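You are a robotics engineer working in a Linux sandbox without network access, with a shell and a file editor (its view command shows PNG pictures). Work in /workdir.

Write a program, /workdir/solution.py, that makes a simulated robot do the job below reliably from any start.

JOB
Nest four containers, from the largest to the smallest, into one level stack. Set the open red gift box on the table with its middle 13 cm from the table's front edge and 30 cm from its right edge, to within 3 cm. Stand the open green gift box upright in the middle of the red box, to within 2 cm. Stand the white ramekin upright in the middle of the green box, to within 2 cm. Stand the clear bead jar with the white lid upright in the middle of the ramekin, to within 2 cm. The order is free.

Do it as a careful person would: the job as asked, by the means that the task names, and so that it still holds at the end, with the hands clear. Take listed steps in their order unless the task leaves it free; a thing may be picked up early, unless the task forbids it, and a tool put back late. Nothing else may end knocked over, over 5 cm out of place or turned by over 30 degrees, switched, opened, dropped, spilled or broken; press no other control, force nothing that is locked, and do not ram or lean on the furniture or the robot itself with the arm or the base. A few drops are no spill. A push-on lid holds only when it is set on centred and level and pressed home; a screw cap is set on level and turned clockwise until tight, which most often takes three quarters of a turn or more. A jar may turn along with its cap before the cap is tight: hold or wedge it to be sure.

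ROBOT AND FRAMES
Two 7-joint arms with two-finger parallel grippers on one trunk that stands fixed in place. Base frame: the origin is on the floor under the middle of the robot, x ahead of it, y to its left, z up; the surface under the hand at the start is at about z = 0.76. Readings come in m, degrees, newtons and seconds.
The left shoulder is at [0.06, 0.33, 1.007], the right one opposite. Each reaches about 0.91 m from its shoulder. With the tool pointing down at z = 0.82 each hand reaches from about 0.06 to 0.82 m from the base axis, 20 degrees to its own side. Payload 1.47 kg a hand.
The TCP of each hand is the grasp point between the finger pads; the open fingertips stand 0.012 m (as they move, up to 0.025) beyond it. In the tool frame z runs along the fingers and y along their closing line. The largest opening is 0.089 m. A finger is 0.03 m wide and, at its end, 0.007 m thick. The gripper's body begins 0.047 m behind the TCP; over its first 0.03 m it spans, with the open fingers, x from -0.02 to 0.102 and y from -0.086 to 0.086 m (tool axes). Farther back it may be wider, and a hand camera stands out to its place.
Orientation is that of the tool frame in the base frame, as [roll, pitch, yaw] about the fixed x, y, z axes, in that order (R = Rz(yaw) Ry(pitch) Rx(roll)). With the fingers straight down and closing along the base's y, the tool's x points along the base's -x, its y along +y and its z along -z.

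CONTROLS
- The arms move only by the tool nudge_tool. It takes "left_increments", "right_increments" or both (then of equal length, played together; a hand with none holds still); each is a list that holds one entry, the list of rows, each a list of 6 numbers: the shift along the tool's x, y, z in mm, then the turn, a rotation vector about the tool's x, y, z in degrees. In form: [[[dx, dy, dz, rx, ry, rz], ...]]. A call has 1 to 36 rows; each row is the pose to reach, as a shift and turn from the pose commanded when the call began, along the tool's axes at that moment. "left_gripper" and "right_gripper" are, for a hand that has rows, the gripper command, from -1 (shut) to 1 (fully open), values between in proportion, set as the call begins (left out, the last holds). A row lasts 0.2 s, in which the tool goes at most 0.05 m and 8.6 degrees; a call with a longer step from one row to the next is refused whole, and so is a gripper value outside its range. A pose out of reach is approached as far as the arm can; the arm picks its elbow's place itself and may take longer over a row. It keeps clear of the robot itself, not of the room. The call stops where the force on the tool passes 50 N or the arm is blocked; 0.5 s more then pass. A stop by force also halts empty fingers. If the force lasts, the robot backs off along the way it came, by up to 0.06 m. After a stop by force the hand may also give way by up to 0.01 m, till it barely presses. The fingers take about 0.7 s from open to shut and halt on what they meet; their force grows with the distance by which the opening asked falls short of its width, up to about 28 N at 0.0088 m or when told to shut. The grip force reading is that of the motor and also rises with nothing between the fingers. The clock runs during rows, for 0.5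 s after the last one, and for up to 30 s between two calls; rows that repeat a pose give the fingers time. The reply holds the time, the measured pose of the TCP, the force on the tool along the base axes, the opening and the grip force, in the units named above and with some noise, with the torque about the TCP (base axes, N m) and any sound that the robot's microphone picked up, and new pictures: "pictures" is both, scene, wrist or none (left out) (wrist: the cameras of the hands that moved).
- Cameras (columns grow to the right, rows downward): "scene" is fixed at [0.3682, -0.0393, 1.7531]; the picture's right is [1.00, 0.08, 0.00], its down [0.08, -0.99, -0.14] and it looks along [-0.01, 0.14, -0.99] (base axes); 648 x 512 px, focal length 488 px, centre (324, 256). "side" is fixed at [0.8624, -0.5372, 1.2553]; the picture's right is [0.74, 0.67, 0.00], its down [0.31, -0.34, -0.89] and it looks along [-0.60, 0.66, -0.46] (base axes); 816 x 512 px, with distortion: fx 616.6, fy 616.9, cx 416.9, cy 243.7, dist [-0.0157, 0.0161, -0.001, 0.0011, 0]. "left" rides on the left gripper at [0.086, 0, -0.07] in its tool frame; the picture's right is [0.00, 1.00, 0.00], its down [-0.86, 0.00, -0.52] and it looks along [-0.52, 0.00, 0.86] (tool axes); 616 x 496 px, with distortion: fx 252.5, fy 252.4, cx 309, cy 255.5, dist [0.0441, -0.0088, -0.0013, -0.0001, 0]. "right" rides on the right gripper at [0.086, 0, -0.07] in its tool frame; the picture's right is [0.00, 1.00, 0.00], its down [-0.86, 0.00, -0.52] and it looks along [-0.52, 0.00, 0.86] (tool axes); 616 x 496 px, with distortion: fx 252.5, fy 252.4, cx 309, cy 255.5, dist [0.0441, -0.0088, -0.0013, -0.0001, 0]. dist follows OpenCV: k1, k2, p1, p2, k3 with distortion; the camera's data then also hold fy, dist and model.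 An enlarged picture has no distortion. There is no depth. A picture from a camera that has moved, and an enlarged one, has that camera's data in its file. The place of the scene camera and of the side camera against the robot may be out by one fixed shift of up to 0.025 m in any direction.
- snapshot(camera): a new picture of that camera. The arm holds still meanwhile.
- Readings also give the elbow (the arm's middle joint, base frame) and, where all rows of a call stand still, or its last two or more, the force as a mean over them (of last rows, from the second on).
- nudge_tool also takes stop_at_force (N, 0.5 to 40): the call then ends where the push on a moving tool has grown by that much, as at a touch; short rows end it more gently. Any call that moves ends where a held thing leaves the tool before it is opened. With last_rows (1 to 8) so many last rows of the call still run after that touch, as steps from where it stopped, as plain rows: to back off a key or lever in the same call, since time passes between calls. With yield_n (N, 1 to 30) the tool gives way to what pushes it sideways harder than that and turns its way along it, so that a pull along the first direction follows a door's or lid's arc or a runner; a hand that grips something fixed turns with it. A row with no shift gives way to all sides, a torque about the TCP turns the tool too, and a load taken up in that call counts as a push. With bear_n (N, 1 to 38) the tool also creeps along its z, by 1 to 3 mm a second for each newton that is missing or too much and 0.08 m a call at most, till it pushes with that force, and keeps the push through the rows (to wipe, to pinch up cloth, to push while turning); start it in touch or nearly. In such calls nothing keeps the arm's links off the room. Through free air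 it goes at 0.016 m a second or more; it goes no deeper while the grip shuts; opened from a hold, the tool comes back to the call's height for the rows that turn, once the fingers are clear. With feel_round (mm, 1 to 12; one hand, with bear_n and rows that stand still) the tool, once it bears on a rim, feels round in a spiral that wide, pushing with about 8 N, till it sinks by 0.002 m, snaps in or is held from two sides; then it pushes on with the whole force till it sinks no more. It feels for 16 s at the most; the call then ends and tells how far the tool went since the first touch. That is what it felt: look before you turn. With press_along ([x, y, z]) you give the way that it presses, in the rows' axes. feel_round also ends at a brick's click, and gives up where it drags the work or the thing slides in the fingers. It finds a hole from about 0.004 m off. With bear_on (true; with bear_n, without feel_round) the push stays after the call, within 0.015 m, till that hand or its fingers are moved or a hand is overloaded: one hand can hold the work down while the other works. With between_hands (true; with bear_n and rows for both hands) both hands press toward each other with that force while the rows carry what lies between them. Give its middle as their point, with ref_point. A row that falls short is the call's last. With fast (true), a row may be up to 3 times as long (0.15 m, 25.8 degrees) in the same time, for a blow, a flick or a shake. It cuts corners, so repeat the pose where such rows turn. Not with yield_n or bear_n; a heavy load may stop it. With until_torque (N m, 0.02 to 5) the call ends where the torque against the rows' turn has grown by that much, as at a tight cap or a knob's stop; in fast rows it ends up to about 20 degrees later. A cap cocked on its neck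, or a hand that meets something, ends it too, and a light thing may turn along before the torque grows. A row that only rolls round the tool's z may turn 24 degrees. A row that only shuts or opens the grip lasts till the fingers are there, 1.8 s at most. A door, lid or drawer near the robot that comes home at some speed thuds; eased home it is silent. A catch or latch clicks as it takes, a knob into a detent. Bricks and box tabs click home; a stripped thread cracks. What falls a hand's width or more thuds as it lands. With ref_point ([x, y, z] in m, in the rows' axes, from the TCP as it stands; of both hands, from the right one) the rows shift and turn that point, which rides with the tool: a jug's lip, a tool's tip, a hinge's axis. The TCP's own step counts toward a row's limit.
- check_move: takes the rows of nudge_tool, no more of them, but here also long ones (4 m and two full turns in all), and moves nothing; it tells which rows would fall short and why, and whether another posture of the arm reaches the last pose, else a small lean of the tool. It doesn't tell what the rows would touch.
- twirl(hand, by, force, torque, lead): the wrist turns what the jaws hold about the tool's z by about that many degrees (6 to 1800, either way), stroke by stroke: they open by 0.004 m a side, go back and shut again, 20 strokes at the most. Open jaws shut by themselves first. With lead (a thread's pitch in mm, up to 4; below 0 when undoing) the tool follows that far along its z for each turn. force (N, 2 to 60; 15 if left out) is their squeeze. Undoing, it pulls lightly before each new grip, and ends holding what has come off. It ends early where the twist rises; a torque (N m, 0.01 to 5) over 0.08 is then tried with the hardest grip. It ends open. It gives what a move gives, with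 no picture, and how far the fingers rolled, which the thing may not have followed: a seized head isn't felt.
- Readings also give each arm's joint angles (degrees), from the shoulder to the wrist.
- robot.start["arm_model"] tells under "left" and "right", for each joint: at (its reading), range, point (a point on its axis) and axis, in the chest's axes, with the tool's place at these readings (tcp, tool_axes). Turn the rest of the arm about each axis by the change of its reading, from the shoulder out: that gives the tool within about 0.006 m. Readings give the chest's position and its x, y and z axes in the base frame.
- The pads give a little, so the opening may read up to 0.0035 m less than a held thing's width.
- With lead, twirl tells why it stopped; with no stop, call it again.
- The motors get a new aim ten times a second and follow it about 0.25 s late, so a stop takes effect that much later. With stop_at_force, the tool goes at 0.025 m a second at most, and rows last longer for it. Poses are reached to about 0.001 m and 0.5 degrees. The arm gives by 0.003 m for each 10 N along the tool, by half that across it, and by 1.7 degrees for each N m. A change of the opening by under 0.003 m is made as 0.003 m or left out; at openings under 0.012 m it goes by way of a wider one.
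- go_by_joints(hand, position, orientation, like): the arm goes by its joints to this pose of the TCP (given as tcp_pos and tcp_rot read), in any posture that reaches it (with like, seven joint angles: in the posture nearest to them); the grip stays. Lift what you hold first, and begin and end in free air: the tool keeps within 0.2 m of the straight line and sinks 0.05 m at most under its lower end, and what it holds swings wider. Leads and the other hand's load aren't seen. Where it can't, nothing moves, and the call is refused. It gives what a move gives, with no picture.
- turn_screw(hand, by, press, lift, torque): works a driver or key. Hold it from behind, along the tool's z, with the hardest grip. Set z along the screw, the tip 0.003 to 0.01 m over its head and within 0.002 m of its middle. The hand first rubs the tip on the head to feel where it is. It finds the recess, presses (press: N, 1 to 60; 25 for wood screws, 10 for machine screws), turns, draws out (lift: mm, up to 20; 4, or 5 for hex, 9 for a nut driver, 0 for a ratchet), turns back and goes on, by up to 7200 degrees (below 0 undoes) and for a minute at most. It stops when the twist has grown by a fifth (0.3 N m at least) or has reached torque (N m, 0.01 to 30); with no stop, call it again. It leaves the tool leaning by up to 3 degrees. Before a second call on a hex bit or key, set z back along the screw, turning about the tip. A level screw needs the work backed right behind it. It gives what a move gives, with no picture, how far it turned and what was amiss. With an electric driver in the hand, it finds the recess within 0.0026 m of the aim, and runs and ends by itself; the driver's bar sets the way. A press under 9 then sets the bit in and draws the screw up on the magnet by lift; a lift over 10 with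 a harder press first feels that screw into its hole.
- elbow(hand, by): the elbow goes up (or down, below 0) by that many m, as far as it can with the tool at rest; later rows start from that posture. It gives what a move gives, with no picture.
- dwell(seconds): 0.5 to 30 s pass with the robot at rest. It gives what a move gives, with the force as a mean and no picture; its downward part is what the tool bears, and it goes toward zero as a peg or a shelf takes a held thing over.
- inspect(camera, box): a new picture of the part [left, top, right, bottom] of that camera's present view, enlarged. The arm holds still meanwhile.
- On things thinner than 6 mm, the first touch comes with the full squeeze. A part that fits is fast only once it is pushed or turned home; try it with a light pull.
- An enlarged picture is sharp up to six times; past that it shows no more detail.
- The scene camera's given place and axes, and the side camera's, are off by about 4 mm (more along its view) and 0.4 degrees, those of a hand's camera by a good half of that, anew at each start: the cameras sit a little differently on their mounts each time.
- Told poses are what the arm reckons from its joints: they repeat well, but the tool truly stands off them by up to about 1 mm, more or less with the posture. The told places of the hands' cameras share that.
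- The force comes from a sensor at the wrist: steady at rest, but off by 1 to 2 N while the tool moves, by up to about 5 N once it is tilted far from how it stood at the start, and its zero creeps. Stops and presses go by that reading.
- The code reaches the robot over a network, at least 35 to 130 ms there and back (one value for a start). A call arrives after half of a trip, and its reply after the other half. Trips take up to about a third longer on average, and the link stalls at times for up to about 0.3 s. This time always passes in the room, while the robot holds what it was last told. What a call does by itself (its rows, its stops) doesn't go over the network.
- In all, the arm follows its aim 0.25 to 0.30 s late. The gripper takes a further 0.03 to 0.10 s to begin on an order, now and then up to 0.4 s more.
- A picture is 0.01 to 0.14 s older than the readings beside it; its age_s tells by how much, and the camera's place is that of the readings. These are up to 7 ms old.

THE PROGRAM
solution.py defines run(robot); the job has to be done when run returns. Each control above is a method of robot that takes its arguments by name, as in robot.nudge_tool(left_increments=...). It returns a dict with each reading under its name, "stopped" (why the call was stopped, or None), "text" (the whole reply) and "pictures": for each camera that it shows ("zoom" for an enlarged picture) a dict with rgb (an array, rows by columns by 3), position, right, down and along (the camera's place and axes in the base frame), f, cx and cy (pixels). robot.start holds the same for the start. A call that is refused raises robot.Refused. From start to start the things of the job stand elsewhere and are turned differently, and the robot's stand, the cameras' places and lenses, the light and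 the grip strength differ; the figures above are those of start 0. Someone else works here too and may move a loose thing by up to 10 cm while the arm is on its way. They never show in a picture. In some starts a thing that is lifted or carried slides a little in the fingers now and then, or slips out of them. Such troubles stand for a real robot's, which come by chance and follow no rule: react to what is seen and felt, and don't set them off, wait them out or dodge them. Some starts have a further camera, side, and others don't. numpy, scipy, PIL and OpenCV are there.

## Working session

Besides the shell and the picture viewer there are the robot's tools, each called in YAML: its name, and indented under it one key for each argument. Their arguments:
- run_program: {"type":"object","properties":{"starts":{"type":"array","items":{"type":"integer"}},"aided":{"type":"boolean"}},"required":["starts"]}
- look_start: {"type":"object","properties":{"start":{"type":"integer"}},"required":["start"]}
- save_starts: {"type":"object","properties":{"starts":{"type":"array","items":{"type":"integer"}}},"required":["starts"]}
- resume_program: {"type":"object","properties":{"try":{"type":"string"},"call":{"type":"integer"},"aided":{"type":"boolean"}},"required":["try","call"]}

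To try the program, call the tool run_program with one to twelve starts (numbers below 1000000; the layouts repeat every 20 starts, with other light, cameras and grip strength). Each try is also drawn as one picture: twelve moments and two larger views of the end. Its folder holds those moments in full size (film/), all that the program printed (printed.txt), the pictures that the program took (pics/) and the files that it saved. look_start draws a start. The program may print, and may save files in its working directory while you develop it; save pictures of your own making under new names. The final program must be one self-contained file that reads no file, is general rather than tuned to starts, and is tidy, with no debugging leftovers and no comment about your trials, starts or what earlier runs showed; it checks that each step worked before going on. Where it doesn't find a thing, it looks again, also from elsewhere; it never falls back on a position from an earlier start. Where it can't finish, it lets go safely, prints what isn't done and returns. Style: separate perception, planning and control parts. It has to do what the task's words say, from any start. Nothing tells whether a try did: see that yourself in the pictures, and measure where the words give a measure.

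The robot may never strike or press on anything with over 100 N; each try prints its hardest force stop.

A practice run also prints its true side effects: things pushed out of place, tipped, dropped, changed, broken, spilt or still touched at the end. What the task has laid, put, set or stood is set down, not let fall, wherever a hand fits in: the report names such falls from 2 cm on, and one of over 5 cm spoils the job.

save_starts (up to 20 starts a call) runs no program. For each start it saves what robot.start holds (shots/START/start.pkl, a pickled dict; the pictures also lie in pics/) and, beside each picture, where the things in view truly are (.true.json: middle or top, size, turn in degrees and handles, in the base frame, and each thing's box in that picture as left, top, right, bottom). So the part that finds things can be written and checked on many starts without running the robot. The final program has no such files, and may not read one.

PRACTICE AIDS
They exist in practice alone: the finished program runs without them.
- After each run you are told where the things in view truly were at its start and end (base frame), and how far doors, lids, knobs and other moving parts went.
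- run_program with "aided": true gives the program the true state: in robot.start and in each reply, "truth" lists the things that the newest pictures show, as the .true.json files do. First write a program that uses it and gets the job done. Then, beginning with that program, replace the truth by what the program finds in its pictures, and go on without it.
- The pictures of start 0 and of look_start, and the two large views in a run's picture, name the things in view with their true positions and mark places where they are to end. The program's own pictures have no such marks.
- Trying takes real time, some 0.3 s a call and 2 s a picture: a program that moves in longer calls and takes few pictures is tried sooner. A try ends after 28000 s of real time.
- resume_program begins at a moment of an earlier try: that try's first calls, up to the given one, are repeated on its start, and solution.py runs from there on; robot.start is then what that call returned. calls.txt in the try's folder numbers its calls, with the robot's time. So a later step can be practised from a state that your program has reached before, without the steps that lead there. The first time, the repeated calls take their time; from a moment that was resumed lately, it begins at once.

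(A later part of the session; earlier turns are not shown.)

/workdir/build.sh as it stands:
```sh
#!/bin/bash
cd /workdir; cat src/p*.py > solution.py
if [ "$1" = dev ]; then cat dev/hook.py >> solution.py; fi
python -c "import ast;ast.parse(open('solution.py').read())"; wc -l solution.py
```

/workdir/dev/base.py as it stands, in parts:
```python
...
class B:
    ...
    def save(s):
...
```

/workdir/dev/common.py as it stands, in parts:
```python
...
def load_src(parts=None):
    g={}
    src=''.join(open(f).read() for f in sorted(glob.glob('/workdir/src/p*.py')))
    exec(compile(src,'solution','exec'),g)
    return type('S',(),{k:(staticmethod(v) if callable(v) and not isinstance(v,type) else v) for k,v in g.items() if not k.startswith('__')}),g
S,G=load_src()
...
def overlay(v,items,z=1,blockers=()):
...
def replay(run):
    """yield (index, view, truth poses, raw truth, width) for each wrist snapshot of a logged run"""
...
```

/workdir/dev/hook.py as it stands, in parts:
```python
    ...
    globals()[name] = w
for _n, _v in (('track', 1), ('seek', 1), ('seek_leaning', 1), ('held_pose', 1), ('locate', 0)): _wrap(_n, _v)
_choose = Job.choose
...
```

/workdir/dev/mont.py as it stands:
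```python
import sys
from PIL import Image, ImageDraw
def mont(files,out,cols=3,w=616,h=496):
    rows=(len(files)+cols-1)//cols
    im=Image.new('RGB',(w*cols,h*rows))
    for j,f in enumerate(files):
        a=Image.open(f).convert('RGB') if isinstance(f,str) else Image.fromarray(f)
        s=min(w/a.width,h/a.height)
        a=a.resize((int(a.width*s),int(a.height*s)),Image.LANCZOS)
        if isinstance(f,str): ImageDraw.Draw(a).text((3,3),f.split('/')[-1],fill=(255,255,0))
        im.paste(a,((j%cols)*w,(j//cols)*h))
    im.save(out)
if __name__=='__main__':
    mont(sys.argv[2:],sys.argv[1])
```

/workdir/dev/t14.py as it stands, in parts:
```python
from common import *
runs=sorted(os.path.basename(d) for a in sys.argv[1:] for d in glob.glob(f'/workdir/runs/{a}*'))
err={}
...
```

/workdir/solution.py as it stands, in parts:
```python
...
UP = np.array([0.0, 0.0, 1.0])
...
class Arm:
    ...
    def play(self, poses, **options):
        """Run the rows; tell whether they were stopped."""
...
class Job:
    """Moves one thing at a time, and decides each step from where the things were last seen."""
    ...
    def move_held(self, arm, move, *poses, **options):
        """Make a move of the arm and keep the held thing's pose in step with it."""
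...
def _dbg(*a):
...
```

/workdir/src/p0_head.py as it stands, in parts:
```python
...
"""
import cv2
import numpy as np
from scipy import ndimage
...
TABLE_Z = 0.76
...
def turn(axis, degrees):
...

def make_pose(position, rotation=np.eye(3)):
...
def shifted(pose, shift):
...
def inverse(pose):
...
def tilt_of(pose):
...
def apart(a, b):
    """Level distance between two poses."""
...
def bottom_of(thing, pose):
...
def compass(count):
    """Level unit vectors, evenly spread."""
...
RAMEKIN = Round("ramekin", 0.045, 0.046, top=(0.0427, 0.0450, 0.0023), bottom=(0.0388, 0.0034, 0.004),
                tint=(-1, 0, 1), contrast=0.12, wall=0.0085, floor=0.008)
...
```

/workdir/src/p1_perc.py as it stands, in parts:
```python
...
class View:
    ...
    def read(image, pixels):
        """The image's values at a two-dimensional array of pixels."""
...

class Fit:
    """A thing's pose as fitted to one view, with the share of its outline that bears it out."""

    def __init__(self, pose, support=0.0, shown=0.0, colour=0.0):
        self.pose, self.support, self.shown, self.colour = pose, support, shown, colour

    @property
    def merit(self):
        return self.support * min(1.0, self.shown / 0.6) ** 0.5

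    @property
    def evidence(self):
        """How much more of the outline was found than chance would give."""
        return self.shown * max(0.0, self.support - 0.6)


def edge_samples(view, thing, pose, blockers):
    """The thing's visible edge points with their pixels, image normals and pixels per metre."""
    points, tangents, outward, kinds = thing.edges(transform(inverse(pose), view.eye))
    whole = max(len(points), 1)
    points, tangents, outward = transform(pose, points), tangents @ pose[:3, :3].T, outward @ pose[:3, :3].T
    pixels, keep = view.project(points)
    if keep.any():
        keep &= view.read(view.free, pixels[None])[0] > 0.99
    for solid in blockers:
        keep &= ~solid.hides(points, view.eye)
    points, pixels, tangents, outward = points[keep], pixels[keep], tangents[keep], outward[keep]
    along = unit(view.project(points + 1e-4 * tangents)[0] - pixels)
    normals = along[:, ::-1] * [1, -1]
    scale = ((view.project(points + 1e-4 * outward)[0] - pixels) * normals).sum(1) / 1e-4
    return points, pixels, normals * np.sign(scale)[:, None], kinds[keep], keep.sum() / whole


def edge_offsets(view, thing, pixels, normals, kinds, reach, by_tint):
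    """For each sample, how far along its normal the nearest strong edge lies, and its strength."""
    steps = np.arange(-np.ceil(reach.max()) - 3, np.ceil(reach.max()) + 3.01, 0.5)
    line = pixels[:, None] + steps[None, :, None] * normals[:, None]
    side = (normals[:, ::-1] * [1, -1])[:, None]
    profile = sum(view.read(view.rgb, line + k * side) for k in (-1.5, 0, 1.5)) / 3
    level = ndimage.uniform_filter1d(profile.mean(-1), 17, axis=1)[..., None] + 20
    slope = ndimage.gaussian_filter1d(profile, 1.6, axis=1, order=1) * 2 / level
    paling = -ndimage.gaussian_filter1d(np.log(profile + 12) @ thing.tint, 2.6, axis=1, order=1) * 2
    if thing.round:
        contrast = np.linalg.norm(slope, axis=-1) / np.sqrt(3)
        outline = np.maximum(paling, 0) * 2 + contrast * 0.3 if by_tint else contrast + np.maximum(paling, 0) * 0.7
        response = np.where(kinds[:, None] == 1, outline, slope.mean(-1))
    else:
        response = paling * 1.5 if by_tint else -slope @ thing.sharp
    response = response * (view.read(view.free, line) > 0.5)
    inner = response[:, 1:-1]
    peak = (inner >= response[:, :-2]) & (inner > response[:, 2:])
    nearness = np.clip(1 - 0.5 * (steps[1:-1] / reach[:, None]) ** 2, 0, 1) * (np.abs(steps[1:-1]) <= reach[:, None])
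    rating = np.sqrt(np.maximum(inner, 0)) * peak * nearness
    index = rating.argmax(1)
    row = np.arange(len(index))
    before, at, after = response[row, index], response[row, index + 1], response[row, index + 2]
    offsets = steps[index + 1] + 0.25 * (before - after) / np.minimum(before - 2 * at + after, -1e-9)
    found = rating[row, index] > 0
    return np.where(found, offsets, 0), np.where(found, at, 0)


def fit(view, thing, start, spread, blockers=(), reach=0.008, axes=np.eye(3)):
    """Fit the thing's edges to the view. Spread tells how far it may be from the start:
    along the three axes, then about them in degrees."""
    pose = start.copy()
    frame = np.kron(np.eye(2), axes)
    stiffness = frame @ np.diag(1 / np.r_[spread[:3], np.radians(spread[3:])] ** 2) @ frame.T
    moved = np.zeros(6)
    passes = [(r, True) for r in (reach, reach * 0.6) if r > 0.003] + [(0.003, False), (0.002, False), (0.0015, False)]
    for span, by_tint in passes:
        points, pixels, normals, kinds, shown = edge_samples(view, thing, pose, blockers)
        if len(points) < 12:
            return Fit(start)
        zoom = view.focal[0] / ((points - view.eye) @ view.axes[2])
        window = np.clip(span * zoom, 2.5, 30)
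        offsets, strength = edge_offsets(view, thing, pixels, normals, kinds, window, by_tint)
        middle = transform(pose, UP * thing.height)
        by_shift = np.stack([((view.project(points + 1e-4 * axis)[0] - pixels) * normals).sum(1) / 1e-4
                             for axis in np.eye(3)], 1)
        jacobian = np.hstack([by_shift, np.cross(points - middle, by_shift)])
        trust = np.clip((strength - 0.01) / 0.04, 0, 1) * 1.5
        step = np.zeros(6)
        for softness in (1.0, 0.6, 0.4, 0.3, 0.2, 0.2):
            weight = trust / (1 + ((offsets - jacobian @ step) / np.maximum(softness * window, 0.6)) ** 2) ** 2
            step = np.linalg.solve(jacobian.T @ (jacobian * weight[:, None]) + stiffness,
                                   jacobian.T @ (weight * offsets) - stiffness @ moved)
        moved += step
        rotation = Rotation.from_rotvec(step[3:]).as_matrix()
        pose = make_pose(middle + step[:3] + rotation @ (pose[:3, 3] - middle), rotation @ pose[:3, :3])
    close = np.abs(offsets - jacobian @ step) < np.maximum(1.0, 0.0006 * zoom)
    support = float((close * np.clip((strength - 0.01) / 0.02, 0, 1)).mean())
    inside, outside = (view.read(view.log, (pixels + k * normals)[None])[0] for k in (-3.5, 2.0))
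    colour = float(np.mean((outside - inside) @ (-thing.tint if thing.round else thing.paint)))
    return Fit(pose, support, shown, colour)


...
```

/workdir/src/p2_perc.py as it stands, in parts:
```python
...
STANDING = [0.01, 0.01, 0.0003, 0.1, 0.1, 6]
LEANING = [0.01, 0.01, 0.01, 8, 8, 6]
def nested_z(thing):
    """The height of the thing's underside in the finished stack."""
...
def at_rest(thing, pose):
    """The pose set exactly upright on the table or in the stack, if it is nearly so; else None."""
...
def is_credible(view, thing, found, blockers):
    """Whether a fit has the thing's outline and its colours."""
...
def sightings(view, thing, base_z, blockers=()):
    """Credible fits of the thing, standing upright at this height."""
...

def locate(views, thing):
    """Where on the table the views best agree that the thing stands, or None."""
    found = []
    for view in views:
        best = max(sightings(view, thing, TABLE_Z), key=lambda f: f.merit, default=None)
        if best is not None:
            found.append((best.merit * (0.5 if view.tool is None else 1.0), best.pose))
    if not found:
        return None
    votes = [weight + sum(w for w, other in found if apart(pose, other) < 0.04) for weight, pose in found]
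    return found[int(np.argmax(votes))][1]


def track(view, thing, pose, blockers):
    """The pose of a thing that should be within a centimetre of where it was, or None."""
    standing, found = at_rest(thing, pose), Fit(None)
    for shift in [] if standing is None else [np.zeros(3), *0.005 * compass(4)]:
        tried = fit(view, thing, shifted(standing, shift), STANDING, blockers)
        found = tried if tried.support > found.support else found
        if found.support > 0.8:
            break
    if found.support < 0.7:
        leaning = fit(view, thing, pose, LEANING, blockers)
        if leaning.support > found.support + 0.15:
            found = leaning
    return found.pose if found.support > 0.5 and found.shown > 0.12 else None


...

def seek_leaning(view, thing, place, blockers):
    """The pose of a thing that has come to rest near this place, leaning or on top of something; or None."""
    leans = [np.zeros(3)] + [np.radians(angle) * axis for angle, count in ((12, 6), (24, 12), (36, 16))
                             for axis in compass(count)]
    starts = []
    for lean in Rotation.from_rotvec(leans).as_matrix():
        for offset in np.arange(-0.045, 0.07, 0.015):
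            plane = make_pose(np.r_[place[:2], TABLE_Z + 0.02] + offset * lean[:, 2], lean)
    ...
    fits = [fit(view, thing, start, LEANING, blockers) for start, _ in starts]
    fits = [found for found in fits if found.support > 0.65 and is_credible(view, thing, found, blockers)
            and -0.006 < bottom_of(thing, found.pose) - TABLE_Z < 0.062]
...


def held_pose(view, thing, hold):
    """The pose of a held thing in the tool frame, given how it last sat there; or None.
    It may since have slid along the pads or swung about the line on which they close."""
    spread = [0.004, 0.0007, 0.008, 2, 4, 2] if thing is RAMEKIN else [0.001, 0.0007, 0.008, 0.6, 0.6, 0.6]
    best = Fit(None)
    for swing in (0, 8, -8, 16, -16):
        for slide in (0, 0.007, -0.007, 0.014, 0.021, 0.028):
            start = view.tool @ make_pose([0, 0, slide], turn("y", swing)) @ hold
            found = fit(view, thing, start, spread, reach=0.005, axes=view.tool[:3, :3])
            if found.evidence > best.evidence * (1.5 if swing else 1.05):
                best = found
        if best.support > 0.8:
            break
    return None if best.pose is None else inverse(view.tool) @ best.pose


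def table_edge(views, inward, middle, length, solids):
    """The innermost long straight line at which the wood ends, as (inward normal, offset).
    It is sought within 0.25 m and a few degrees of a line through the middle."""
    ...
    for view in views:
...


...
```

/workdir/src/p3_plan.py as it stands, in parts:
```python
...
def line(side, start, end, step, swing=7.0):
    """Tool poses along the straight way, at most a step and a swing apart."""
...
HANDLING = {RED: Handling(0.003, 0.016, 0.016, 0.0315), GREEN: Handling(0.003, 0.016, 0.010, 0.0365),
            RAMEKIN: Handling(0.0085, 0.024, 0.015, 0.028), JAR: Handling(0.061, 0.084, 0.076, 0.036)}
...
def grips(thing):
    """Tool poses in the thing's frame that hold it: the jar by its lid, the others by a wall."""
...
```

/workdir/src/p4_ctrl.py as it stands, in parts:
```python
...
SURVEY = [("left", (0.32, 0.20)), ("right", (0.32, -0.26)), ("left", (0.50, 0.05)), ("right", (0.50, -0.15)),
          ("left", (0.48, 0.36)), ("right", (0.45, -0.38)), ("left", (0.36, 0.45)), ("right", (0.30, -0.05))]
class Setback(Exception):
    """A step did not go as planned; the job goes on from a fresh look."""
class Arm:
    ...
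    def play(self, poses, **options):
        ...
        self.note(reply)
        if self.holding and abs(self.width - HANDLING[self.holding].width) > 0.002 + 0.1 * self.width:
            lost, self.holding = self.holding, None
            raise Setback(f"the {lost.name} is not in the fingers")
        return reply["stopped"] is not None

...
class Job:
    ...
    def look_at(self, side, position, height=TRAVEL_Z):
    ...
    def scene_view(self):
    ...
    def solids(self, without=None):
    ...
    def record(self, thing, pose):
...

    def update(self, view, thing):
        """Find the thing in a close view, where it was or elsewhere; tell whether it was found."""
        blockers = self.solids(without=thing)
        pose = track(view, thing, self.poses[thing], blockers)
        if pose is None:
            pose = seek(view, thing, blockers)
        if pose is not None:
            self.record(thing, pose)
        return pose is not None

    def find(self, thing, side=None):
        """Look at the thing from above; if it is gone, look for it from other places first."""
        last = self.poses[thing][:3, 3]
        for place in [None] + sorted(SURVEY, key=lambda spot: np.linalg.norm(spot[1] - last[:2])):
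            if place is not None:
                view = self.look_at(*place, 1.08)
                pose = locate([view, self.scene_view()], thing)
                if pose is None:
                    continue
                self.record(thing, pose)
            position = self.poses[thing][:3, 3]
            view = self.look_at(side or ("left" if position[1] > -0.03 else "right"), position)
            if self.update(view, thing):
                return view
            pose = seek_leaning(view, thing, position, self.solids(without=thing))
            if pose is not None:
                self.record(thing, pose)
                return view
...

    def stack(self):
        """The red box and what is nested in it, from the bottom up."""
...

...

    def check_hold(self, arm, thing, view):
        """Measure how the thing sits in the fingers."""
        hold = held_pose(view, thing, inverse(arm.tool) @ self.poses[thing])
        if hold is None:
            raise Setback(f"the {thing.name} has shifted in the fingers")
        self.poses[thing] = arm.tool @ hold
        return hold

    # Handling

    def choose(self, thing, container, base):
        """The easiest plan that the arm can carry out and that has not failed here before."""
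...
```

View /tmp/a.png

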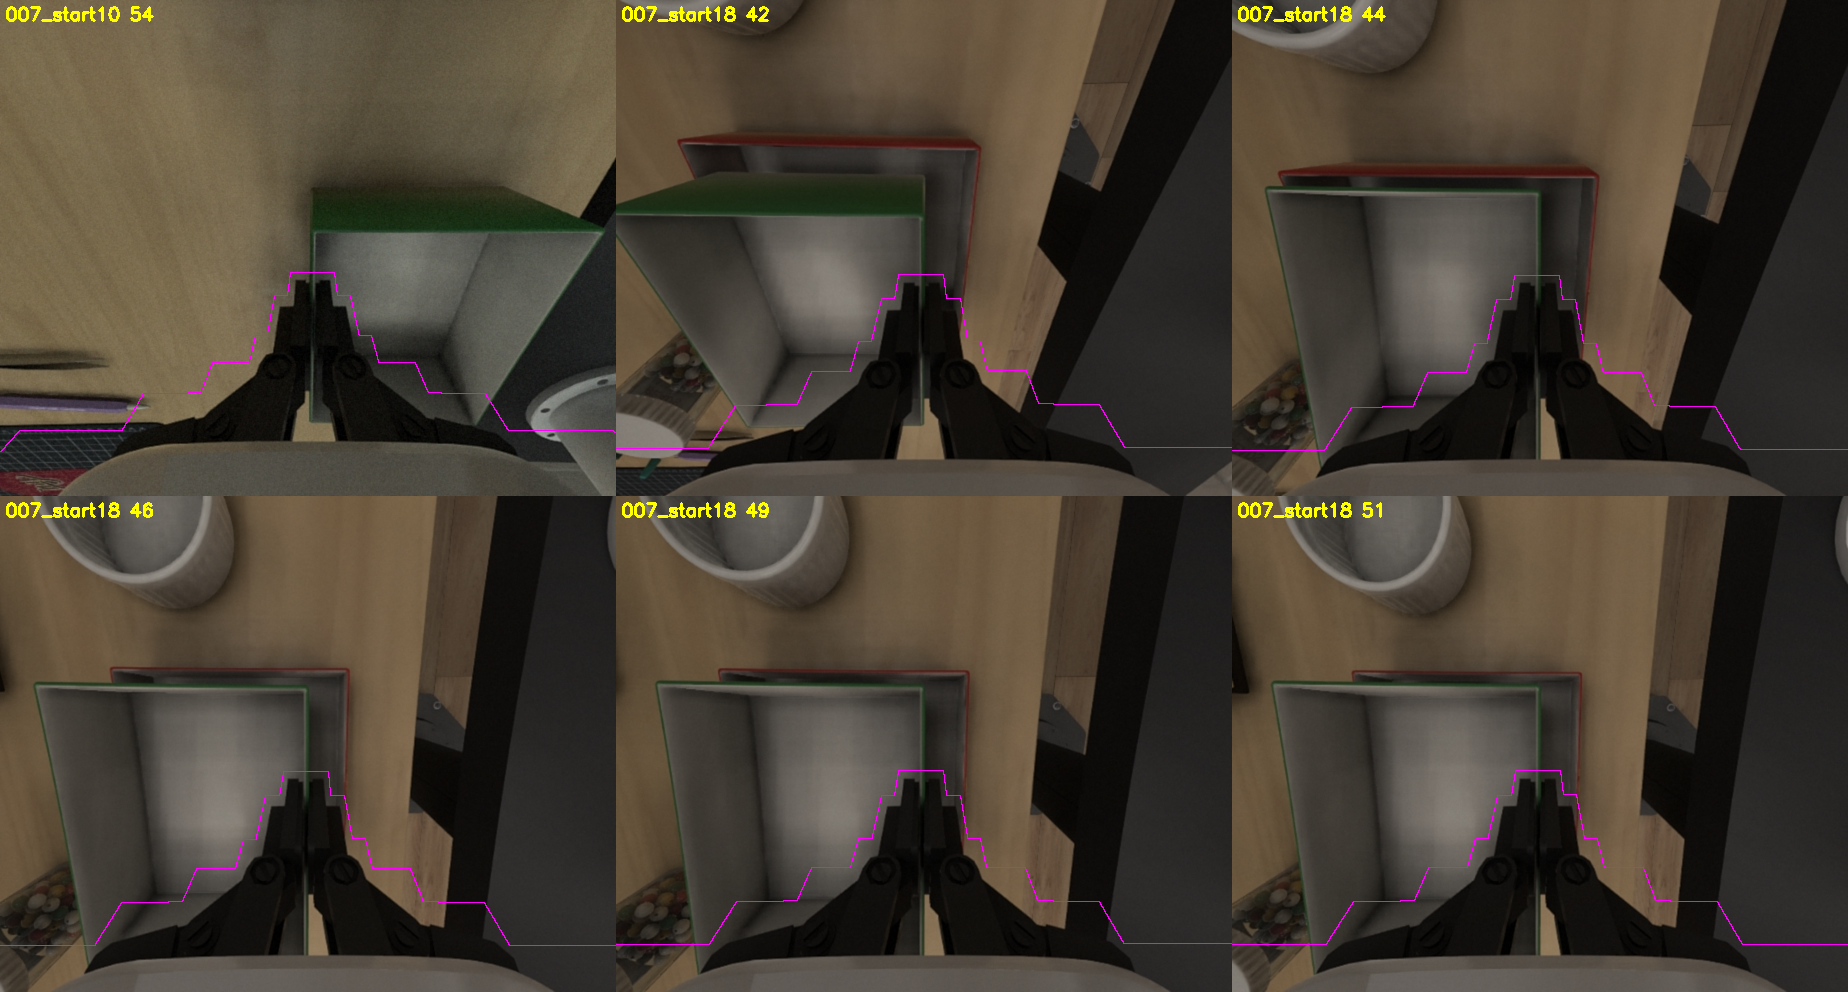

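```bash
cd /workdir && cat > dev/ed.py <<'EOF'
P0,P1,P2,P3,P4=['/workdir/src/'+n for n in ('p0_head.py','p1_perc.py','p2_perc.py','p3_plan.py','p4_ctrl.py')]
def sub(path, old, new):
    s=open(path).read(); assert s.count(old)==1, (path, s.count(old), old[:60]); open(path,'w').write(s.replace(old,new))
def between(path, a, b, new):
    s=open(path).read(); i=s.index(a); j=len(s) if b is None else s.index(b,i); open(path,'w').write(s[:i]+new+s[j:])
EOF
cd dev && python - <<'EOF'
from ed import *
between(P1,'class Fit:','def edge_samples','''class Fit:
    """A thing's pose as fitted to one view. Shown is the share of its outline that is in sight,
    support the share of that which the picture bears out, colour the change of colour across it,
    and evidence its length in pixels that is borne out, less the length that is not."""

    def __init__(self, pose, support=0.0, shown=0.0, colour=0.0, evidence=0.0):
        self.pose, self.support, self.shown, self.colour, self.evidence = pose, support, shown, colour, evidence

    @property
    def merit(self):
        return self.support * min(1.0, self.shown / 0.6) ** 0.5


''')
sub(P1,'''    support = float((close * np.clip((strength - 0.01) / 0.02, 0, 1)).mean())
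''','''    matched = close * np.clip((strength - 0.01) / 0.02, 0, 1)
    gaps = np.linalg.norm(np.diff(pixels, axis=0), axis=1)
    lengths = np.minimum(np.r_[gaps, np.inf], np.r_[np.inf, gaps]).clip(0, 20)
''')
sub(P1,'''    return Fit(pose, support, shown, colour)''','''    return Fit(pose, matched.mean(), shown, colour, lengths @ (2.5 * matched - 1.5))''')
EOF
cat > t15.py <<'EOF'
from common import *
from multiprocessing import Pool
runs=sorted(os.path.basename(d) for a in sys.argv[1:] for d in glob.glob(f'/workdir/runs/{a}*'))
def job(run):
    out=[]
    for i,mk,T,raw,w in replay(run):
        if not(0.002<w<0.0095 or 0.058<w<0.063): continue
        v=mk(); near=[t for t in S.THINGS if t.name in T and abs(S.HANDLING[t].width-w)<0.003]
        th=min(near,key=lambda t:S.apart(T[t.name],v.tool)+abs(T[t.name][2,3]+0.04-v.tool[2,3])*2)
        true=S.inverse(v.tool)@T[th.name]
        tilt=[t['tilt'] for t in raw if 'centre' in t and 'size' in t and abs(t['centre'][0]-T[th.name][0,3])<1e-6 and abs(t['centre'][1]-T[th.name][1,3])<1e-6][0]
        if tilt>1: continue
        spread = [0.004, 0.0007, 0.008, 2, 4, 2] if th is S.RAMEKIN else [0.003, 0.0007, 0.008, 0.6, 2, 0.6]
        H=[]
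        for x in (0,0.008,-0.008,0.016,-0.016):
          for slide in (0, 0.007, -0.007, 0.014, -0.014,0.021,-0.021, 0.028):
            for swing in (0, 8, -8, 16, -16):
                st = v.tool @ S.make_pose([x, 0, slide], S.turn("y", swing)) @ true
                f = S.fit(v, th, st, spread, (), reach=0.005, axes=v.tool[:3, :3])
                e=(S.inverse(v.tool)@f.pose-true)[:3,3]*1000
                H.append((x*1000,slide*1000,swing,f.support,f.shown,f.evidence,f.colour,*e,S.tilt_of(f.pose)))
        out.append((run,i,th.name,np.array(H)))
    return out
if __name__=='__main__':
    cv2.setNumThreads(1)
    with Pool(os.cpu_count()) as p: out=sum(p.map(job,runs),[])
    pickle.dump(out,open('hyp.pkl','wb'))
EOF
nproc; export OMP_NUM_THREADS=1 OPENBLAS_NUM_THREADS=1; time python t15.py 005 006 007
cat > t16.py <<'EOF'
import pickle,numpy as np
out=pickle.load(open('/workdir/dev/hyp.pkl','rb'))
np.set_printoptions(precision=2,suppress=True,linewidth=200)
for name in ('red box','green box','ramekin','bead jar'):
    D=[o for o in out if o[2]==name]
    good=[];bad=[]
    for o in D:
        H=o[3]; e=np.abs(H[:,7:10]).max(1); good.append(H[0,3:]); k=np.argmax(H[:,5]*(e>5)); bad.append(H[k,3:])
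    good=np.array(good);bad=np.array(bad)
    print(name,len(D),'\n good support',np.percentile(good[:,0],[0,5,25,50,100]),'evid',np.percentile(good[:,2],[0,5,50,100]),'colour',np.percentile(good[:,3],[0,5,50]))
    d=good[:,2]-bad[:,2]; print(' margin',np.percentile(d,[0,5,25,50]))
    for k in np.argsort(d)[:5]: print('   ',D[k][:2],good[k],bad[k])
EOF
python t16.py
```

```text
2
red box 27 
 good support [0.93 0.96 1.   1.   1.  ] evid [336.25 358.97 393.59 575.6 ] colour [0.5  0.5  0.65]
 margin [-30.14 -15.91   6.5   15.96]
    ('007_start10', 34) [  0.93   0.19 336.25   0.65   0.13   0.1    0.26   0.07] [  1.     0.24 366.39   0.72 -14.8    0.53   1.57  15.86]
    ('006_start1', 28) [  0.95   0.19 353.02   0.7    0.24   0.03  -0.3    0.2 ] [  1.     0.24 373.73   0.79 -15.1    0.12   2.88  15.95]
    ('006_start6', 28) [  1.     0.22 389.54   0.78  -0.19   0.3    0.76   0.17] [  0.8    0.62 394.23   0.42 -11.71   0.43  38.51   0.22]
    ('006_start1', 30) [  0.99   0.2  379.13   0.66  -0.5   -0.16  -0.81   0.58] [  1.     0.24 374.68   0.77 -15.62   0.02   2.8   15.97]
    ('006_start2', 28) [  1.     0.22 403.29   0.74   0.72  -0.14   1.34   0.12] [  1.     0.26 398.48   0.82 -15.05   0.45   6.33  15.89]
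green box 63 
 good support [0.83 0.96 1.   1.   1.  ] evid [302.45 413.61 462.29 591.5 ] colour [0.22 0.25 0.32]
 margin [-101.81   35.7    99.4   115.28]
    ('006_start7', 42) [  0.83   0.5  302.45   0.22   0.04  -0.17  -2.47   0.35] [  0.92   0.42 404.26   0.25   3.4   -0.09 -13.56   0.27]
    ('007_start18', 38) [  1.     0.33 453.23   0.35   0.16   0.43  -0.87   0.18] [  1.     0.28 427.14   0.29   2.02   0.55  -5.54   0.11]
    ('007_start19', 42) [  0.92   0.35 361.21   0.3   -0.61  -0.39  -0.94   0.35] [  1.     0.15 330.79   0.43  -0.06  -0.83 -27.81   7.67]
    ('005_start4', 38) [  1.     0.36 494.1    0.31   0.61  -0.16  -0.58   0.06] [  1.     0.3  459.46   0.25   2.97  -0.43  -6.51   0.27]
    ('006_start5', 38) [  1.     0.35 471.36   0.34  -1.19  -0.38  -1.13   0.49] [  1.     0.27 426.06   0.29   1.42  -0.32  -7.34   0.42]
ramekin 45 
 good support [0.79 0.88 0.92 0.97 1.  ] evid [292.72 364.49 478.7  559.68] colour [-0.    0.08  0.11]
 margin [155.28 192.29 218.24 256.13]
    ('006_start8', 70) [  0.92   0.66 401.13   0.18  -0.17   0.04  -0.23   0.3 ] [  0.79   0.67 245.86   0.09  -1.82  -0.07   5.62   2.56]
    ('006_start7', 67) [  0.94   0.66 478.7    0.19  -0.28  -0.3   -0.41   0.42] [  0.83   0.67 317.44   0.07  -1.89  -0.65   5.59   2.7 ]
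    ('006_start1', 79) [  0.92   0.68 425.66   0.07  -0.22  -0.43  -0.72   0.16] [  0.77   0.67 233.44  -0.01  -1.62  -0.53   5.07   2.55]
    ('007_start14', 69) [  1.     0.63 501.09   0.13   0.05  -0.27  -0.14   0.07] [  0.84   0.66 308.52   0.08  -1.49  -0.98   6.09   2.3 ]
    ('007_start11', 71) [  0.99   0.66 514.6    0.2    0.6    0.09  -0.13   0.14] [  0.85   0.67 313.96   0.09  -1.47  -0.58   8.13   3.39]
bead jar 57 
 good support [0.83 0.89 0.96 0.98 1.  ] evid [158.13 196.8  249.7  293.87] colour [0.04 0.12 0.27]
 margin [-44.14 -38.48  -5.7    4.64]
    ('006_start7', 89) [  0.83   0.57 168.69   0.23   1.28   1.33  -0.76   0.97] [  0.91   0.6  212.83   0.21  -5.01  -0.81   1.86   2.26]
    ('007_start18', 92) [  0.89   0.59 193.61   0.29  -1.46  -0.02   0.8    0.17] [  0.95   0.61 233.55   0.28  -7.37   0.03   2.58   2.77]
    ('006_start0', 85) [  0.84   0.57 158.13   0.27   0.22  -0.57  -0.71   0.44] [  0.89   0.8  197.01   0.11 -10.71  -2.67   3.09   7.89]
    ('007_start16', 90) [  0.93   0.6  211.28   0.17   0.24   0.71   0.55   0.17] [  0.95   0.89 249.66   0.05 -15.54   0.52   7.32   6.55]
    ('005_start4', 82) [  0.89   0.59 208.67   0.19  -0.47   1.31   0.61   0.44] [  0.94   0.7  235.56   0.08  -8.2    1.21   4.06   5.73]
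real	2m3.170s
user	3m44.429s
sys	0m1.049s
```

```bash
cd /workdir/dev && python - <<'EOF'
from common import *
ims=[]
for i,mk,T,raw,w in replay('006_start7'):
    if i==42:
        v=mk(); th=S.GREEN; true=S.inverse(v.tool)@T[th.name]
        for sh in ([0,0,0],[0.0034,0,-0.0135]):
            f=S.fit(v,th,v.tool@S.shifted(true,sh),[0.003, 0.0007, 0.008,0.6,2,0.6],reach=0.005,axes=v.tool[:3,:3])
            print(f.support,f.evidence,((S.inverse(v.tool)@f.pose-true)[:3,3]*1000).round(1))
            ims.append(overlay(v,[(th,f.pose)],3)[480:1350,:700])
from PIL import Image
Image.fromarray(np.hstack(ims)).save('/tmp/a.png')
EOF
```

```text
0.8333333333333334 302.4501798010551 [ 0.  -0.2 -2.5]
0.9166666666666666 404.18424761899945 [  3.4  -0.1 -13.5]
```

View /tmp/a.png

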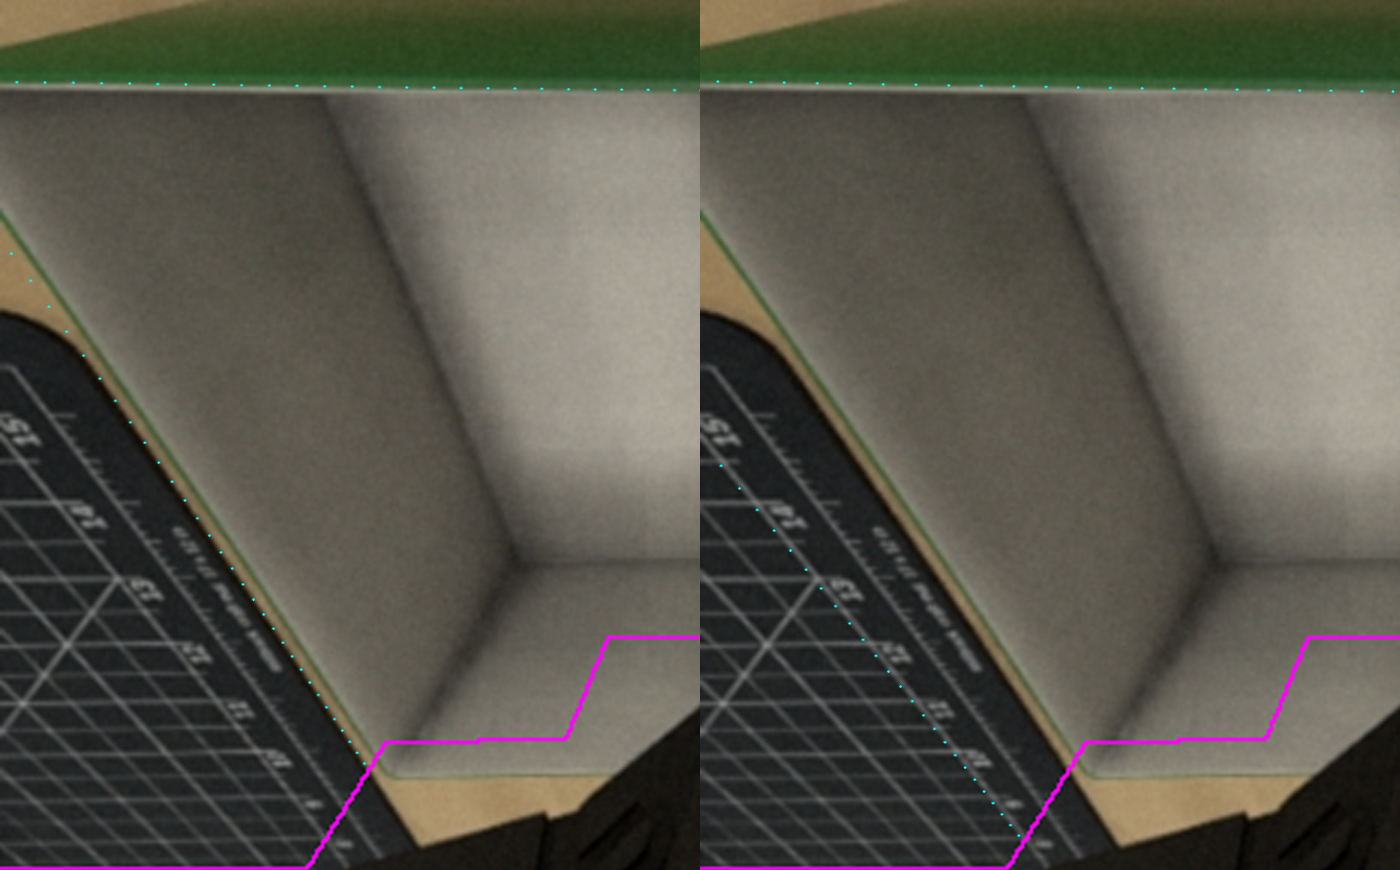

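```bash
cd /workdir/dev && python - <<'EOF'
from ed import *
sub(P1,'''def edge_offsets(view, thing, pixels, normals, kinds, reach, by_tint):
    """For each sample, how far along its normal the nearest strong edge lies, and its strength."""''','''def edge_offsets(view, thing, pixels, normals, kinds, reach, by_tint, close_up):
    """For each sample, how far along its normal the nearest strong edge lies, and its strength.
    Close up, a box's rim also has to show its thin coloured line."""''')
sub(P1,'''        response = paling * 1.5 if by_tint else -slope @ thing.sharp
''','''        response = paling * 1.5 if by_tint else -slope @ thing.sharp
        if close_up and not by_tint:
            paint = ndimage.uniform_filter1d(np.log(profile + 12) @ thing.paint, 3, axis=1)
            rise = np.roll(paint, -2, axis=1) - np.roll(paint, 6, axis=1)
            response = response * np.clip(ndimage.maximum_filter1d(rise, 5, axis=1) / 0.04 - 0.5, 0, 1)
''')
sub(P1,"reach=0.008, axes=np.eye(3)):","reach=0.008, axes=np.eye(3), close_up=False):")
sub(P1,"kinds, window, by_tint)","kinds, window, by_tint, close_up)")
EOF
sed -i 's/axes=v.tool\[:3, :3\])/axes=v.tool[:3, :3],close_up=True)/; s/if tilt>1: continue/if tilt>1 or th.round: continue/' t15.py; sed -i 's/    good=\[\];bad=\[\]/    if not D: continue\n    good=[];bad=[]/' t16.py
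export OMP_NUM_THREADS=1 OPENBLAS_NUM_THREADS=1; cp hyp.pkl hyp_all.pkl; time python t15.py 005 006 007; python t16.py
```

```text
red box 27 
 good support [0.93 0.96 1.   1.   1.  ] evid [336.25 359.35 393.59 575.6 ] colour [0.5  0.5  0.65]
 margin [-30.14 -13.17   7.38  17.42]
    ('007_start10', 34) [  0.93   0.19 336.25   0.65   0.13   0.1    0.26   0.07] [  1.     0.24 366.39   0.72 -14.8    0.53   1.57  15.86]
    ('006_start1', 28) [  0.95   0.19 353.02   0.7    0.24   0.03  -0.3    0.2 ] [  1.     0.24 373.73   0.79 -15.1    0.12   2.88  15.95]
    ('006_start1', 30) [  0.99   0.2  379.13   0.66  -0.5   -0.16  -0.81   0.58] [  1.     0.24 374.68   0.77 -15.62   0.02   2.8   15.97]
    ('007_start11', 20) [  1.     0.17 396.27   0.65   0.06  -0.37  -1.51   0.21] [  0.99   0.22 390.43   0.65  -8.01  -0.32   5.38   7.73]
    ('006_start9', 28) [  1.     0.2  392.22   0.72  -0.13   0.15  -0.85   0.26] [  1.     0.24 385.86   0.83 -15.     0.52   1.61  15.9 ]
green box 63 
 good support [0.89 0.94 1.   1.   1.  ] evid [361.21 413.48 462.29 591.51] colour [0.23 0.25 0.32]
 margin [ 30.41  77.26 108.23 119.4 ]
    ('007_start19', 42) [  0.92   0.35 361.21   0.3   -0.61  -0.39  -0.94   0.35] [  1.     0.15 330.79   0.43  -0.06  -0.83 -27.81   7.67]
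    ('007_start19', 38) [  0.94   0.35 392.92   0.35  -1.38  -0.09  -1.34   0.27] [  1.     0.17 346.64   0.45  -1.33   0.04 -26.06   7.48]
    ('005_start4', 42) [  0.94   0.37 428.65   0.23  -0.25  -0.06  -0.95   0.26] [  1.     0.23 371.33   0.38 -14.34  -0.1  -16.05  16.52]
    ('005_start3', 46) [  0.96   0.34 411.79   0.26   0.09   0.62  -0.37   0.21] [  0.92   0.27 335.46   0.31   2.55   0.58  -6.16   0.42]
    ('007_start12', 50) [  0.96   0.35 436.57   0.33   0.06   0.09  -0.18   0.06] [  1.     0.22 351.     0.47 -13.56   0.13 -15.31  15.88]
real	0m57.979s
user	1m44.031s
sys	0m0.969s
```

```bash
cd /workdir/dev && python - <<'EOF'
from ed import *
between(P2,'def track(','def seek_leaning(','''def follow(view, thing, pose, blockers):
    """The best fit of a thing that should be within a centimetre of where it was."""
    standing, found = at_rest(thing, pose), Fit(None)
    for shift in [] if standing is None else [np.zeros(3), *0.005 * compass(4)]:
        tried = fit(view, thing, shifted(standing, shift), STANDING, blockers)
        found = tried if tried.support > found.support else found
        if found.support > 0.8:
            break
    if found.support < 0.7:
        leaning = fit(view, thing, pose, LEANING, blockers)
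        if leaning.support > found.support + 0.15:
            found = leaning
    return found if found.support > 0.5 and found.shown > 0.12 else Fit(None)


def track(view, thing, pose, blockers):
    """The pose of a thing that should be within a centimetre of where it was, or None."""
    return follow(view, thing, pose, blockers).pose


def seek(view, thing, pose, blockers):
    """The pose of a thing in a close view, or None: where it was, upright anywhere on the table
    or in the stack, or else leaning on something near by."""
    found = follow(view, thing, pose, blockers)
    if found.support < 0.7:
        upright_fits = [f for z in {TABLE_Z, nested_z(thing)} for f in sightings(view, thing, z, blockers)]
        found = max([found] + upright_fits, key=lambda f: f.merit)
    if found.support < 0.6:
        found = max([found] + leaning_sightings(view, thing, pose[:3, 3], blockers), key=lambda f: f.evidence)
    return found.pose


''')
s=open(P2).read()
i=s.index('def seek_leaning('); j=s.index('def held_pose(')
body=s[i:j]; s=s[:i]+s[j:]
body=body.replace('def seek_leaning(','def leaning_sightings(').replace('"""The pose of a thing that has come to rest near this place, leaning or on top of something; or None."""','"""Credible fits of the thing near this place, leaning or on top of something."""')
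body=body[:body.index('    fits = [found for')]+'''    return [found for found in fits if found.support > 0.65 and is_credible(view, thing, found, blockers)
            and -0.006 < bottom_of(thing, found.pose) - TABLE_Z < 0.062]


'''
s=s.replace('def locate(',body+'def locate(')
open(P2,'w').write(s)
between(P2,'def held_pose(','def table_edge(','''def held_pose(view, thing, hold):
    """The pose of a held thing in the tool frame, given how it last sat there; or None.
    It may since have slid down the pads and, if it was dragged, along them or askew."""
    spread = [0.004, 0.0007, 0.008, 2, 4, 2] if thing is RAMEKIN else [0.0015, 0.0007, 0.008, 0.6, 0.8, 0.6]
    best, best_score = Fit(None), 0.0
    for swing, along in itertools.product((0, 6, -6, 12, -12, 18, -18), (0, 0.007, -0.007, 0.014, -0.014)):
        for slide in (0, 0.007, -0.007, 0.014, 0.021, 0.028, 0.035):
            start = view.tool @ make_pose([along, 0, slide], turn("y", swing)) @ hold
            found = fit(view, thing, start, spread, reach=0.005, axes=view.tool[:3, :3], close_up=True)
            score = found.evidence - 5 * abs(swing) - 3000 * abs(along) - 700 * abs(slide)
            if found.support > 0.7 and score > best_score:
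                best, best_score = found, score
        if best.support > (0.8 if thing.round else 0.93):
            break
    return None if best.pose is None else inverse(view.tool) @ best.pose


''')
sub(P0,'import cv2\n','import itertools\n\nimport cv2\n')
sub(P4,'''        if self.holding and abs(self.width - HANDLING[self.holding].width) > 0.002 + 0.1 * self.width:
            lost, self.holding = self.holding, None
            raise Setback(f"the {lost.name} is not in the fingers")''','''        if self.holding and self.width < 0.5 * HANDLING[self.holding].width:
            lost, self.holding = self.holding, None
            raise Setback(f"the {lost.name} has slipped out of the fingers")''')
between(P4,'    def update(self','    def find(self','''    def update(self, view, thing):
        """Find the thing in a close view, where it was or elsewhere; tell whether it was found."""
        pose = seek(view, thing, self.poses[thing], self.solids(without=thing))
        if pose is not None:
            self.record(thing, pose)
        return pose is not None

''')
between(P4,'    def find(self','    def stack(self','''    def find(self, thing, side=None):
        """Look at the thing from above; if it is gone, look for it from other places first."""
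        for place in [None] + sorted(SURVEY, key=lambda spot: np.linalg.norm(spot[1] - self.poses[thing][:2, 3])):
            if place is not None:
                view = self.look_at(*place, 1.08)
                pose = locate([view, self.scene_view()], thing)
                if pose is not None:
                    self.record(thing, pose)
                elif not self.update(view, thing):
                    continue
            position = self.poses[thing][:3, 3]
            view = self.look_at(side or ("left" if position[1] > -0.03 else "right"), position)
            if self.update(view, thing):
                return view
        raise Setback(f"the {thing.name} is nowhere to be seen")

''')
between(P4,'    def check_hold(','    # Handling','''    def check_hold(self, arm, thing, view):
        """Measure how the thing sits in the fingers; it may have slid, but not gone askew."""
        before = inverse(arm.tool) @ self.poses[thing]
        hold = held_pose(view, thing, before)
        if hold is not None:
            self.poses[thing] = arm.tool @ hold
        if hold is None or tilt_of(inverse(before) @ hold) > 7 or arm.width > HANDLING[thing].width + 0.0025:
            raise Setback(f"the {thing.name} has gone askew in the fingers")
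        return hold

''')
EOF
sed -i "s/for _n, _v in (('track', 1), ('seek', 1), ('seek_leaning', 1), ('held_pose', 1), ('locate', 0))/for _n, _v in (('track', 1), ('seek', 1), ('held_pose', 1), ('locate', 0))/" hook.py
cat > t14.py <<'EOF'
from common import *
from multiprocessing import Pool
runs=sorted(os.path.basename(d) for a in sys.argv[1:] for d in glob.glob(f'/workdir/runs/{a}*'))
def job(run):
    out=[]; rng=np.random.default_rng(0)
    for i,mk,T,raw,w in replay(run):
        if not(0.002<w<0.0095 or 0.058<w<0.063): continue
        v=mk(); near=[t for t in S.THINGS if t.name in T and abs(S.HANDLING[t].width-w)<0.003]
        if not near: continue
        th=min(near,key=lambda t:S.apart(T[t.name],v.tool)+abs(T[t.name][2,3]+0.04-v.tool[2,3])*2)
        true=S.inverse(v.tool)@T[th.name]
        tilt=[t['tilt'] for t in raw if 'centre' in t and 'size' in t and abs(t['centre'][0]-T[th.name][0,3])<1e-6 and abs(t['centre'][1]-T[th.name][1,3])<1e-6][0]
        if tilt>1: continue
        nominal=true.copy(); g=S.inverse(S.grips(th)[0]); nominal[2,3]=min(nominal[2,3],g[2,3]+0.002)
        if not th.round: nominal[0,3]=0
        for kind,prior in (('nom',nominal),('slid',S.shifted(true,[0,0,-0.018])),('drag',S.shifted(true,[rng.uniform(-.015,.015)*(not th.round),0,-0.02]))):
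            t0=time.time(); h=S.held_pose(v,th,prior); dt=time.time()-t0
            if h is None: print(run,i,th.name,kind,'None'); continue
            e=(h-true)[:3,3]*1000; out.append((th.name+' '+kind,np.r_[e,dt]))
            if np.abs(e).max()>3.5 and not(th is S.RED and kind=='drag'): print(run,i,th.name,kind,e.round(1),round(S.tilt_of(v.tool@h),1))
    return out
if __name__=='__main__':
    cv2.setNumThreads(1)
    with Pool(2) as p: out=sum(p.map(job,runs),[])
    for k in sorted({o[0] for o in out}):
        e=np.array([o[1] for o in out if o[0]==k]); print(k,len(e),e.mean(0).round(2),np.abs(e).max(0).round(1))
EOF
export OMP_NUM_THREADS=1 OPENBLAS_NUM_THREADS=1; time python t14.py 005 006 007
```

```text
bead jar drag 57 [-0.45  0.25  0.39  0.04] [4.  2.  2.3 0.1]
bead jar nom 57 [-0.51  0.22  0.41  0.04] [1.9 1.6 2.3 0.1]
bead jar slid 57 [-0.49  0.22  0.41  0.04] [1.9 1.6 2.3 0. ]
green box drag 63 [ 1.11  0.06 -3.47  0.15] [11.7  1.4 37.5  1.2]
green box nom 63 [ 0.24  0.09 -1.25  0.1 ] [12.3  1.8 37.4  1.6]
green box slid 63 [ 0.04  0.1  -0.69  0.07] [1.8 1.4 3.3 1.3]
ramekin drag 45 [ 0.1   0.09 -0.4   0.09] [1.4 2.3 1.5 1.7]
ramekin nom 45 [ 0.1   0.09 -0.39  0.09] [1.4 2.3 1.5 1.7]
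ramekin slid 45 [ 0.1   0.09 -0.4   0.09] [1.4 2.3 1.5 1.8]
red box drag 27 [ 0.83 -0.12 -2.3   0.05] [ 4.6  0.8 16.8  0.2]
red box nom 27 [ 0.04 -0.11 -0.4   0.04] [1.1 0.7 3.2 0.1]
red box slid 27 [ 0.05 -0.07 -0.57  0.04] [1.5 0.6 6.2 0. ]
real	0m25.437s
user	0m44.953s
sys	0m0.922s
```

```bash
cd /workdir/dev && python - <<'EOF'
from ed import *
between(P2,'def held_pose(','def table_edge(','''def held_pose(view, thing, hold):
    """The pose of a held thing in the tool frame, given how it last sat there; or None.
    It may since have slid down the pads and, if it was dragged, along them or askew."""
    spread = [0.004, 0.0007, 0.008, 2, 4, 2] if thing is RAMEKIN else [0.0015, 0.0007, 0.008, 0.6, 0.8, 0.6]
    best, best_score = Fit(None), 0.0
    for swing, along in itertools.product((0, 6, -6, 12, -12, 18, -18), (0, 0.007, -0.007, 0.014, -0.014)):
        for slide in (0, 0.007, -0.007, 0.014, 0.021, 0.028, 0.035):
            start = view.tool @ make_pose([along, 0, slide], turn("y", swing)) @ hold
            found = fit(view, thing, start, spread, reach=0.005, axes=view.tool[:3, :3], close_up=True)
            score = found.evidence - 5 * abs(swing) - 3000 * abs(along) - 700 * abs(slide)
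            if found.support > 0.7 and score > best_score:
                best, best_score = found, score
        unmoved = best.support > 0.93 and np.abs(best.pose - view.tool @ hold)[:3, 3].max() < 0.003
        if unmoved or (thing.round and best.support > 0.8):
            break
    return None if best.pose is None else inverse(view.tool) @ best.pose


''')
EOF
export OMP_NUM_THREADS=1 OPENBLAS_NUM_THREADS=1; time python -u t14.py 005 006 007
```

```text
006_start0 43 green box drag [  9.2  -0.5 -21.8] 0.2
006_start9 51 green box drag [  9.7  -0.5 -21.6] 0.1
006_start7 89 bead jar drag [ 4.   2.  -1.9] 1.7
007_start12 20 red box slid [ 1.5  0.1 -6.2] 0.1
007_start18 46 green box nom [ 12.3   1.1 -37.4] 0.1
bead jar drag 57 [-0.45  0.25  0.39  0.04] [4.  2.  2.3 0.1]
bead jar nom 57 [-0.51  0.22  0.41  0.04] [1.9 1.6 2.3 0. ]
bead jar slid 57 [-0.49  0.22  0.41  0.04] [1.9 1.6 2.3 0. ]
green box drag 63 [ 0.31  0.07 -1.31  1.26] [ 9.7  1.4 21.8  1.6]
green box nom 63 [ 0.24  0.09 -1.25  0.24] [12.3  1.8 37.4  1.7]
green box slid 63 [ 0.04  0.1  -0.69  1.36] [1.8 1.4 3.3 1.6]
ramekin drag 45 [ 0.1   0.09 -0.4   0.08] [1.4 2.3 1.5 1.6]
ramekin nom 45 [ 0.1   0.09 -0.39  0.08] [1.4 2.3 1.5 1.6]
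ramekin slid 45 [ 0.1   0.09 -0.4   0.08] [1.4 2.3 1.5 1.6]
red box drag 27 [ 0.77 -0.12 -2.09  1.25] [ 4.6  0.8 16.8  1.6]
red box nom 27 [ 0.04 -0.11 -0.4   0.41] [1.1 0.7 3.2 1.7]
red box slid 27 [ 0.05 -0.07 -0.57  1.27] [1.5 0.6 6.2 1.6]
real	2m36.803s
user	4m38.579s
sys	0m0.905s
```

```bash
cd /workdir && cat > dev/inject.py <<'EOF'
import sys,pickle,numpy as np,json
# usage: inject.py '{"0": {"green box": [dx,dy], ...}}'  -> appends the injection hook to solution.py
sc=json.loads(sys.argv[1]); table=[]
for k,v in sc.items():
    s=pickle.load(open(f'/workdir/shots/{k}/start.pkl','rb')); table.append((list(s['left_tcp_pos'])+list(s['right_tcp_pos']),v))
open('/workdir/solution.py','a').write(f'''
_TABLE = {table!r}
_line_up = Job.line_up
def _scenario(self):
    s = self.robot.start; key = np.r_[s['left_tcp_pos'], s['right_tcp_pos']]
    return min(_TABLE, key=lambda e: np.abs(np.array(e[0]) - key).sum())[1]
def _lu(self, arm, thing, container, seat):
    sc = _scenario(self)
    if thing.name in sc:
        d = sc.pop(thing.name); _dbg('INJECT', thing.name, d); print('inject', thing.name, d)
        self.move_held(arm, arm.move, shifted(arm.tool, [d[0], d[1], 0]))
        arm.play([arm.tool] * 5, **{{f"{{arm.side}}_gripper": HANDLING[thing].opening / 0.0445 - 1}})
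        arm.play([arm.tool, shifted(arm.tool, UP * 0.02), shifted(arm.tool, UP * 0.05)])
        self.move_held(arm, arm.play, [arm.tool] * 4, **{{f"{{arm.side}}_gripper": -1}})
    return _line_up(self, arm, thing, container, seat)
Job.line_up = _lu
_review = Job.review
def _rv(self):
    thing = self.handled[0]; _review(self); sc = _scenario(self)
    if 'goal ' + thing.name in sc:
        d = sc.pop('goal ' + thing.name); self.goal = shifted(self.goal, [d[0], d[1], 0]); _dbg('INJECT goal', d); print('inject goal', d)
Job.review = _rv
''')
EOF
./build.sh dev && python dev/inject.py '{"0":{"green box":[0,0.03],"ramekin":[0,-0.03],"bead jar":[0.02,0]},"1":{"green box":[0,0.07],"ramekin":[0,-0.06],"bead jar":[0.04,0]},"2":{"green box":[0.03,0.05],"ramekin":[0,-0.085],"bead jar":[0.06,0.02]},"3":{"green box":[0,0.10],"ramekin":[0.02,-0.045],"bead jar":[0.075,0.03]},"4":{"goal bead jar":[0.0,0.05]}}'
```

```text
1437 solution.py
```

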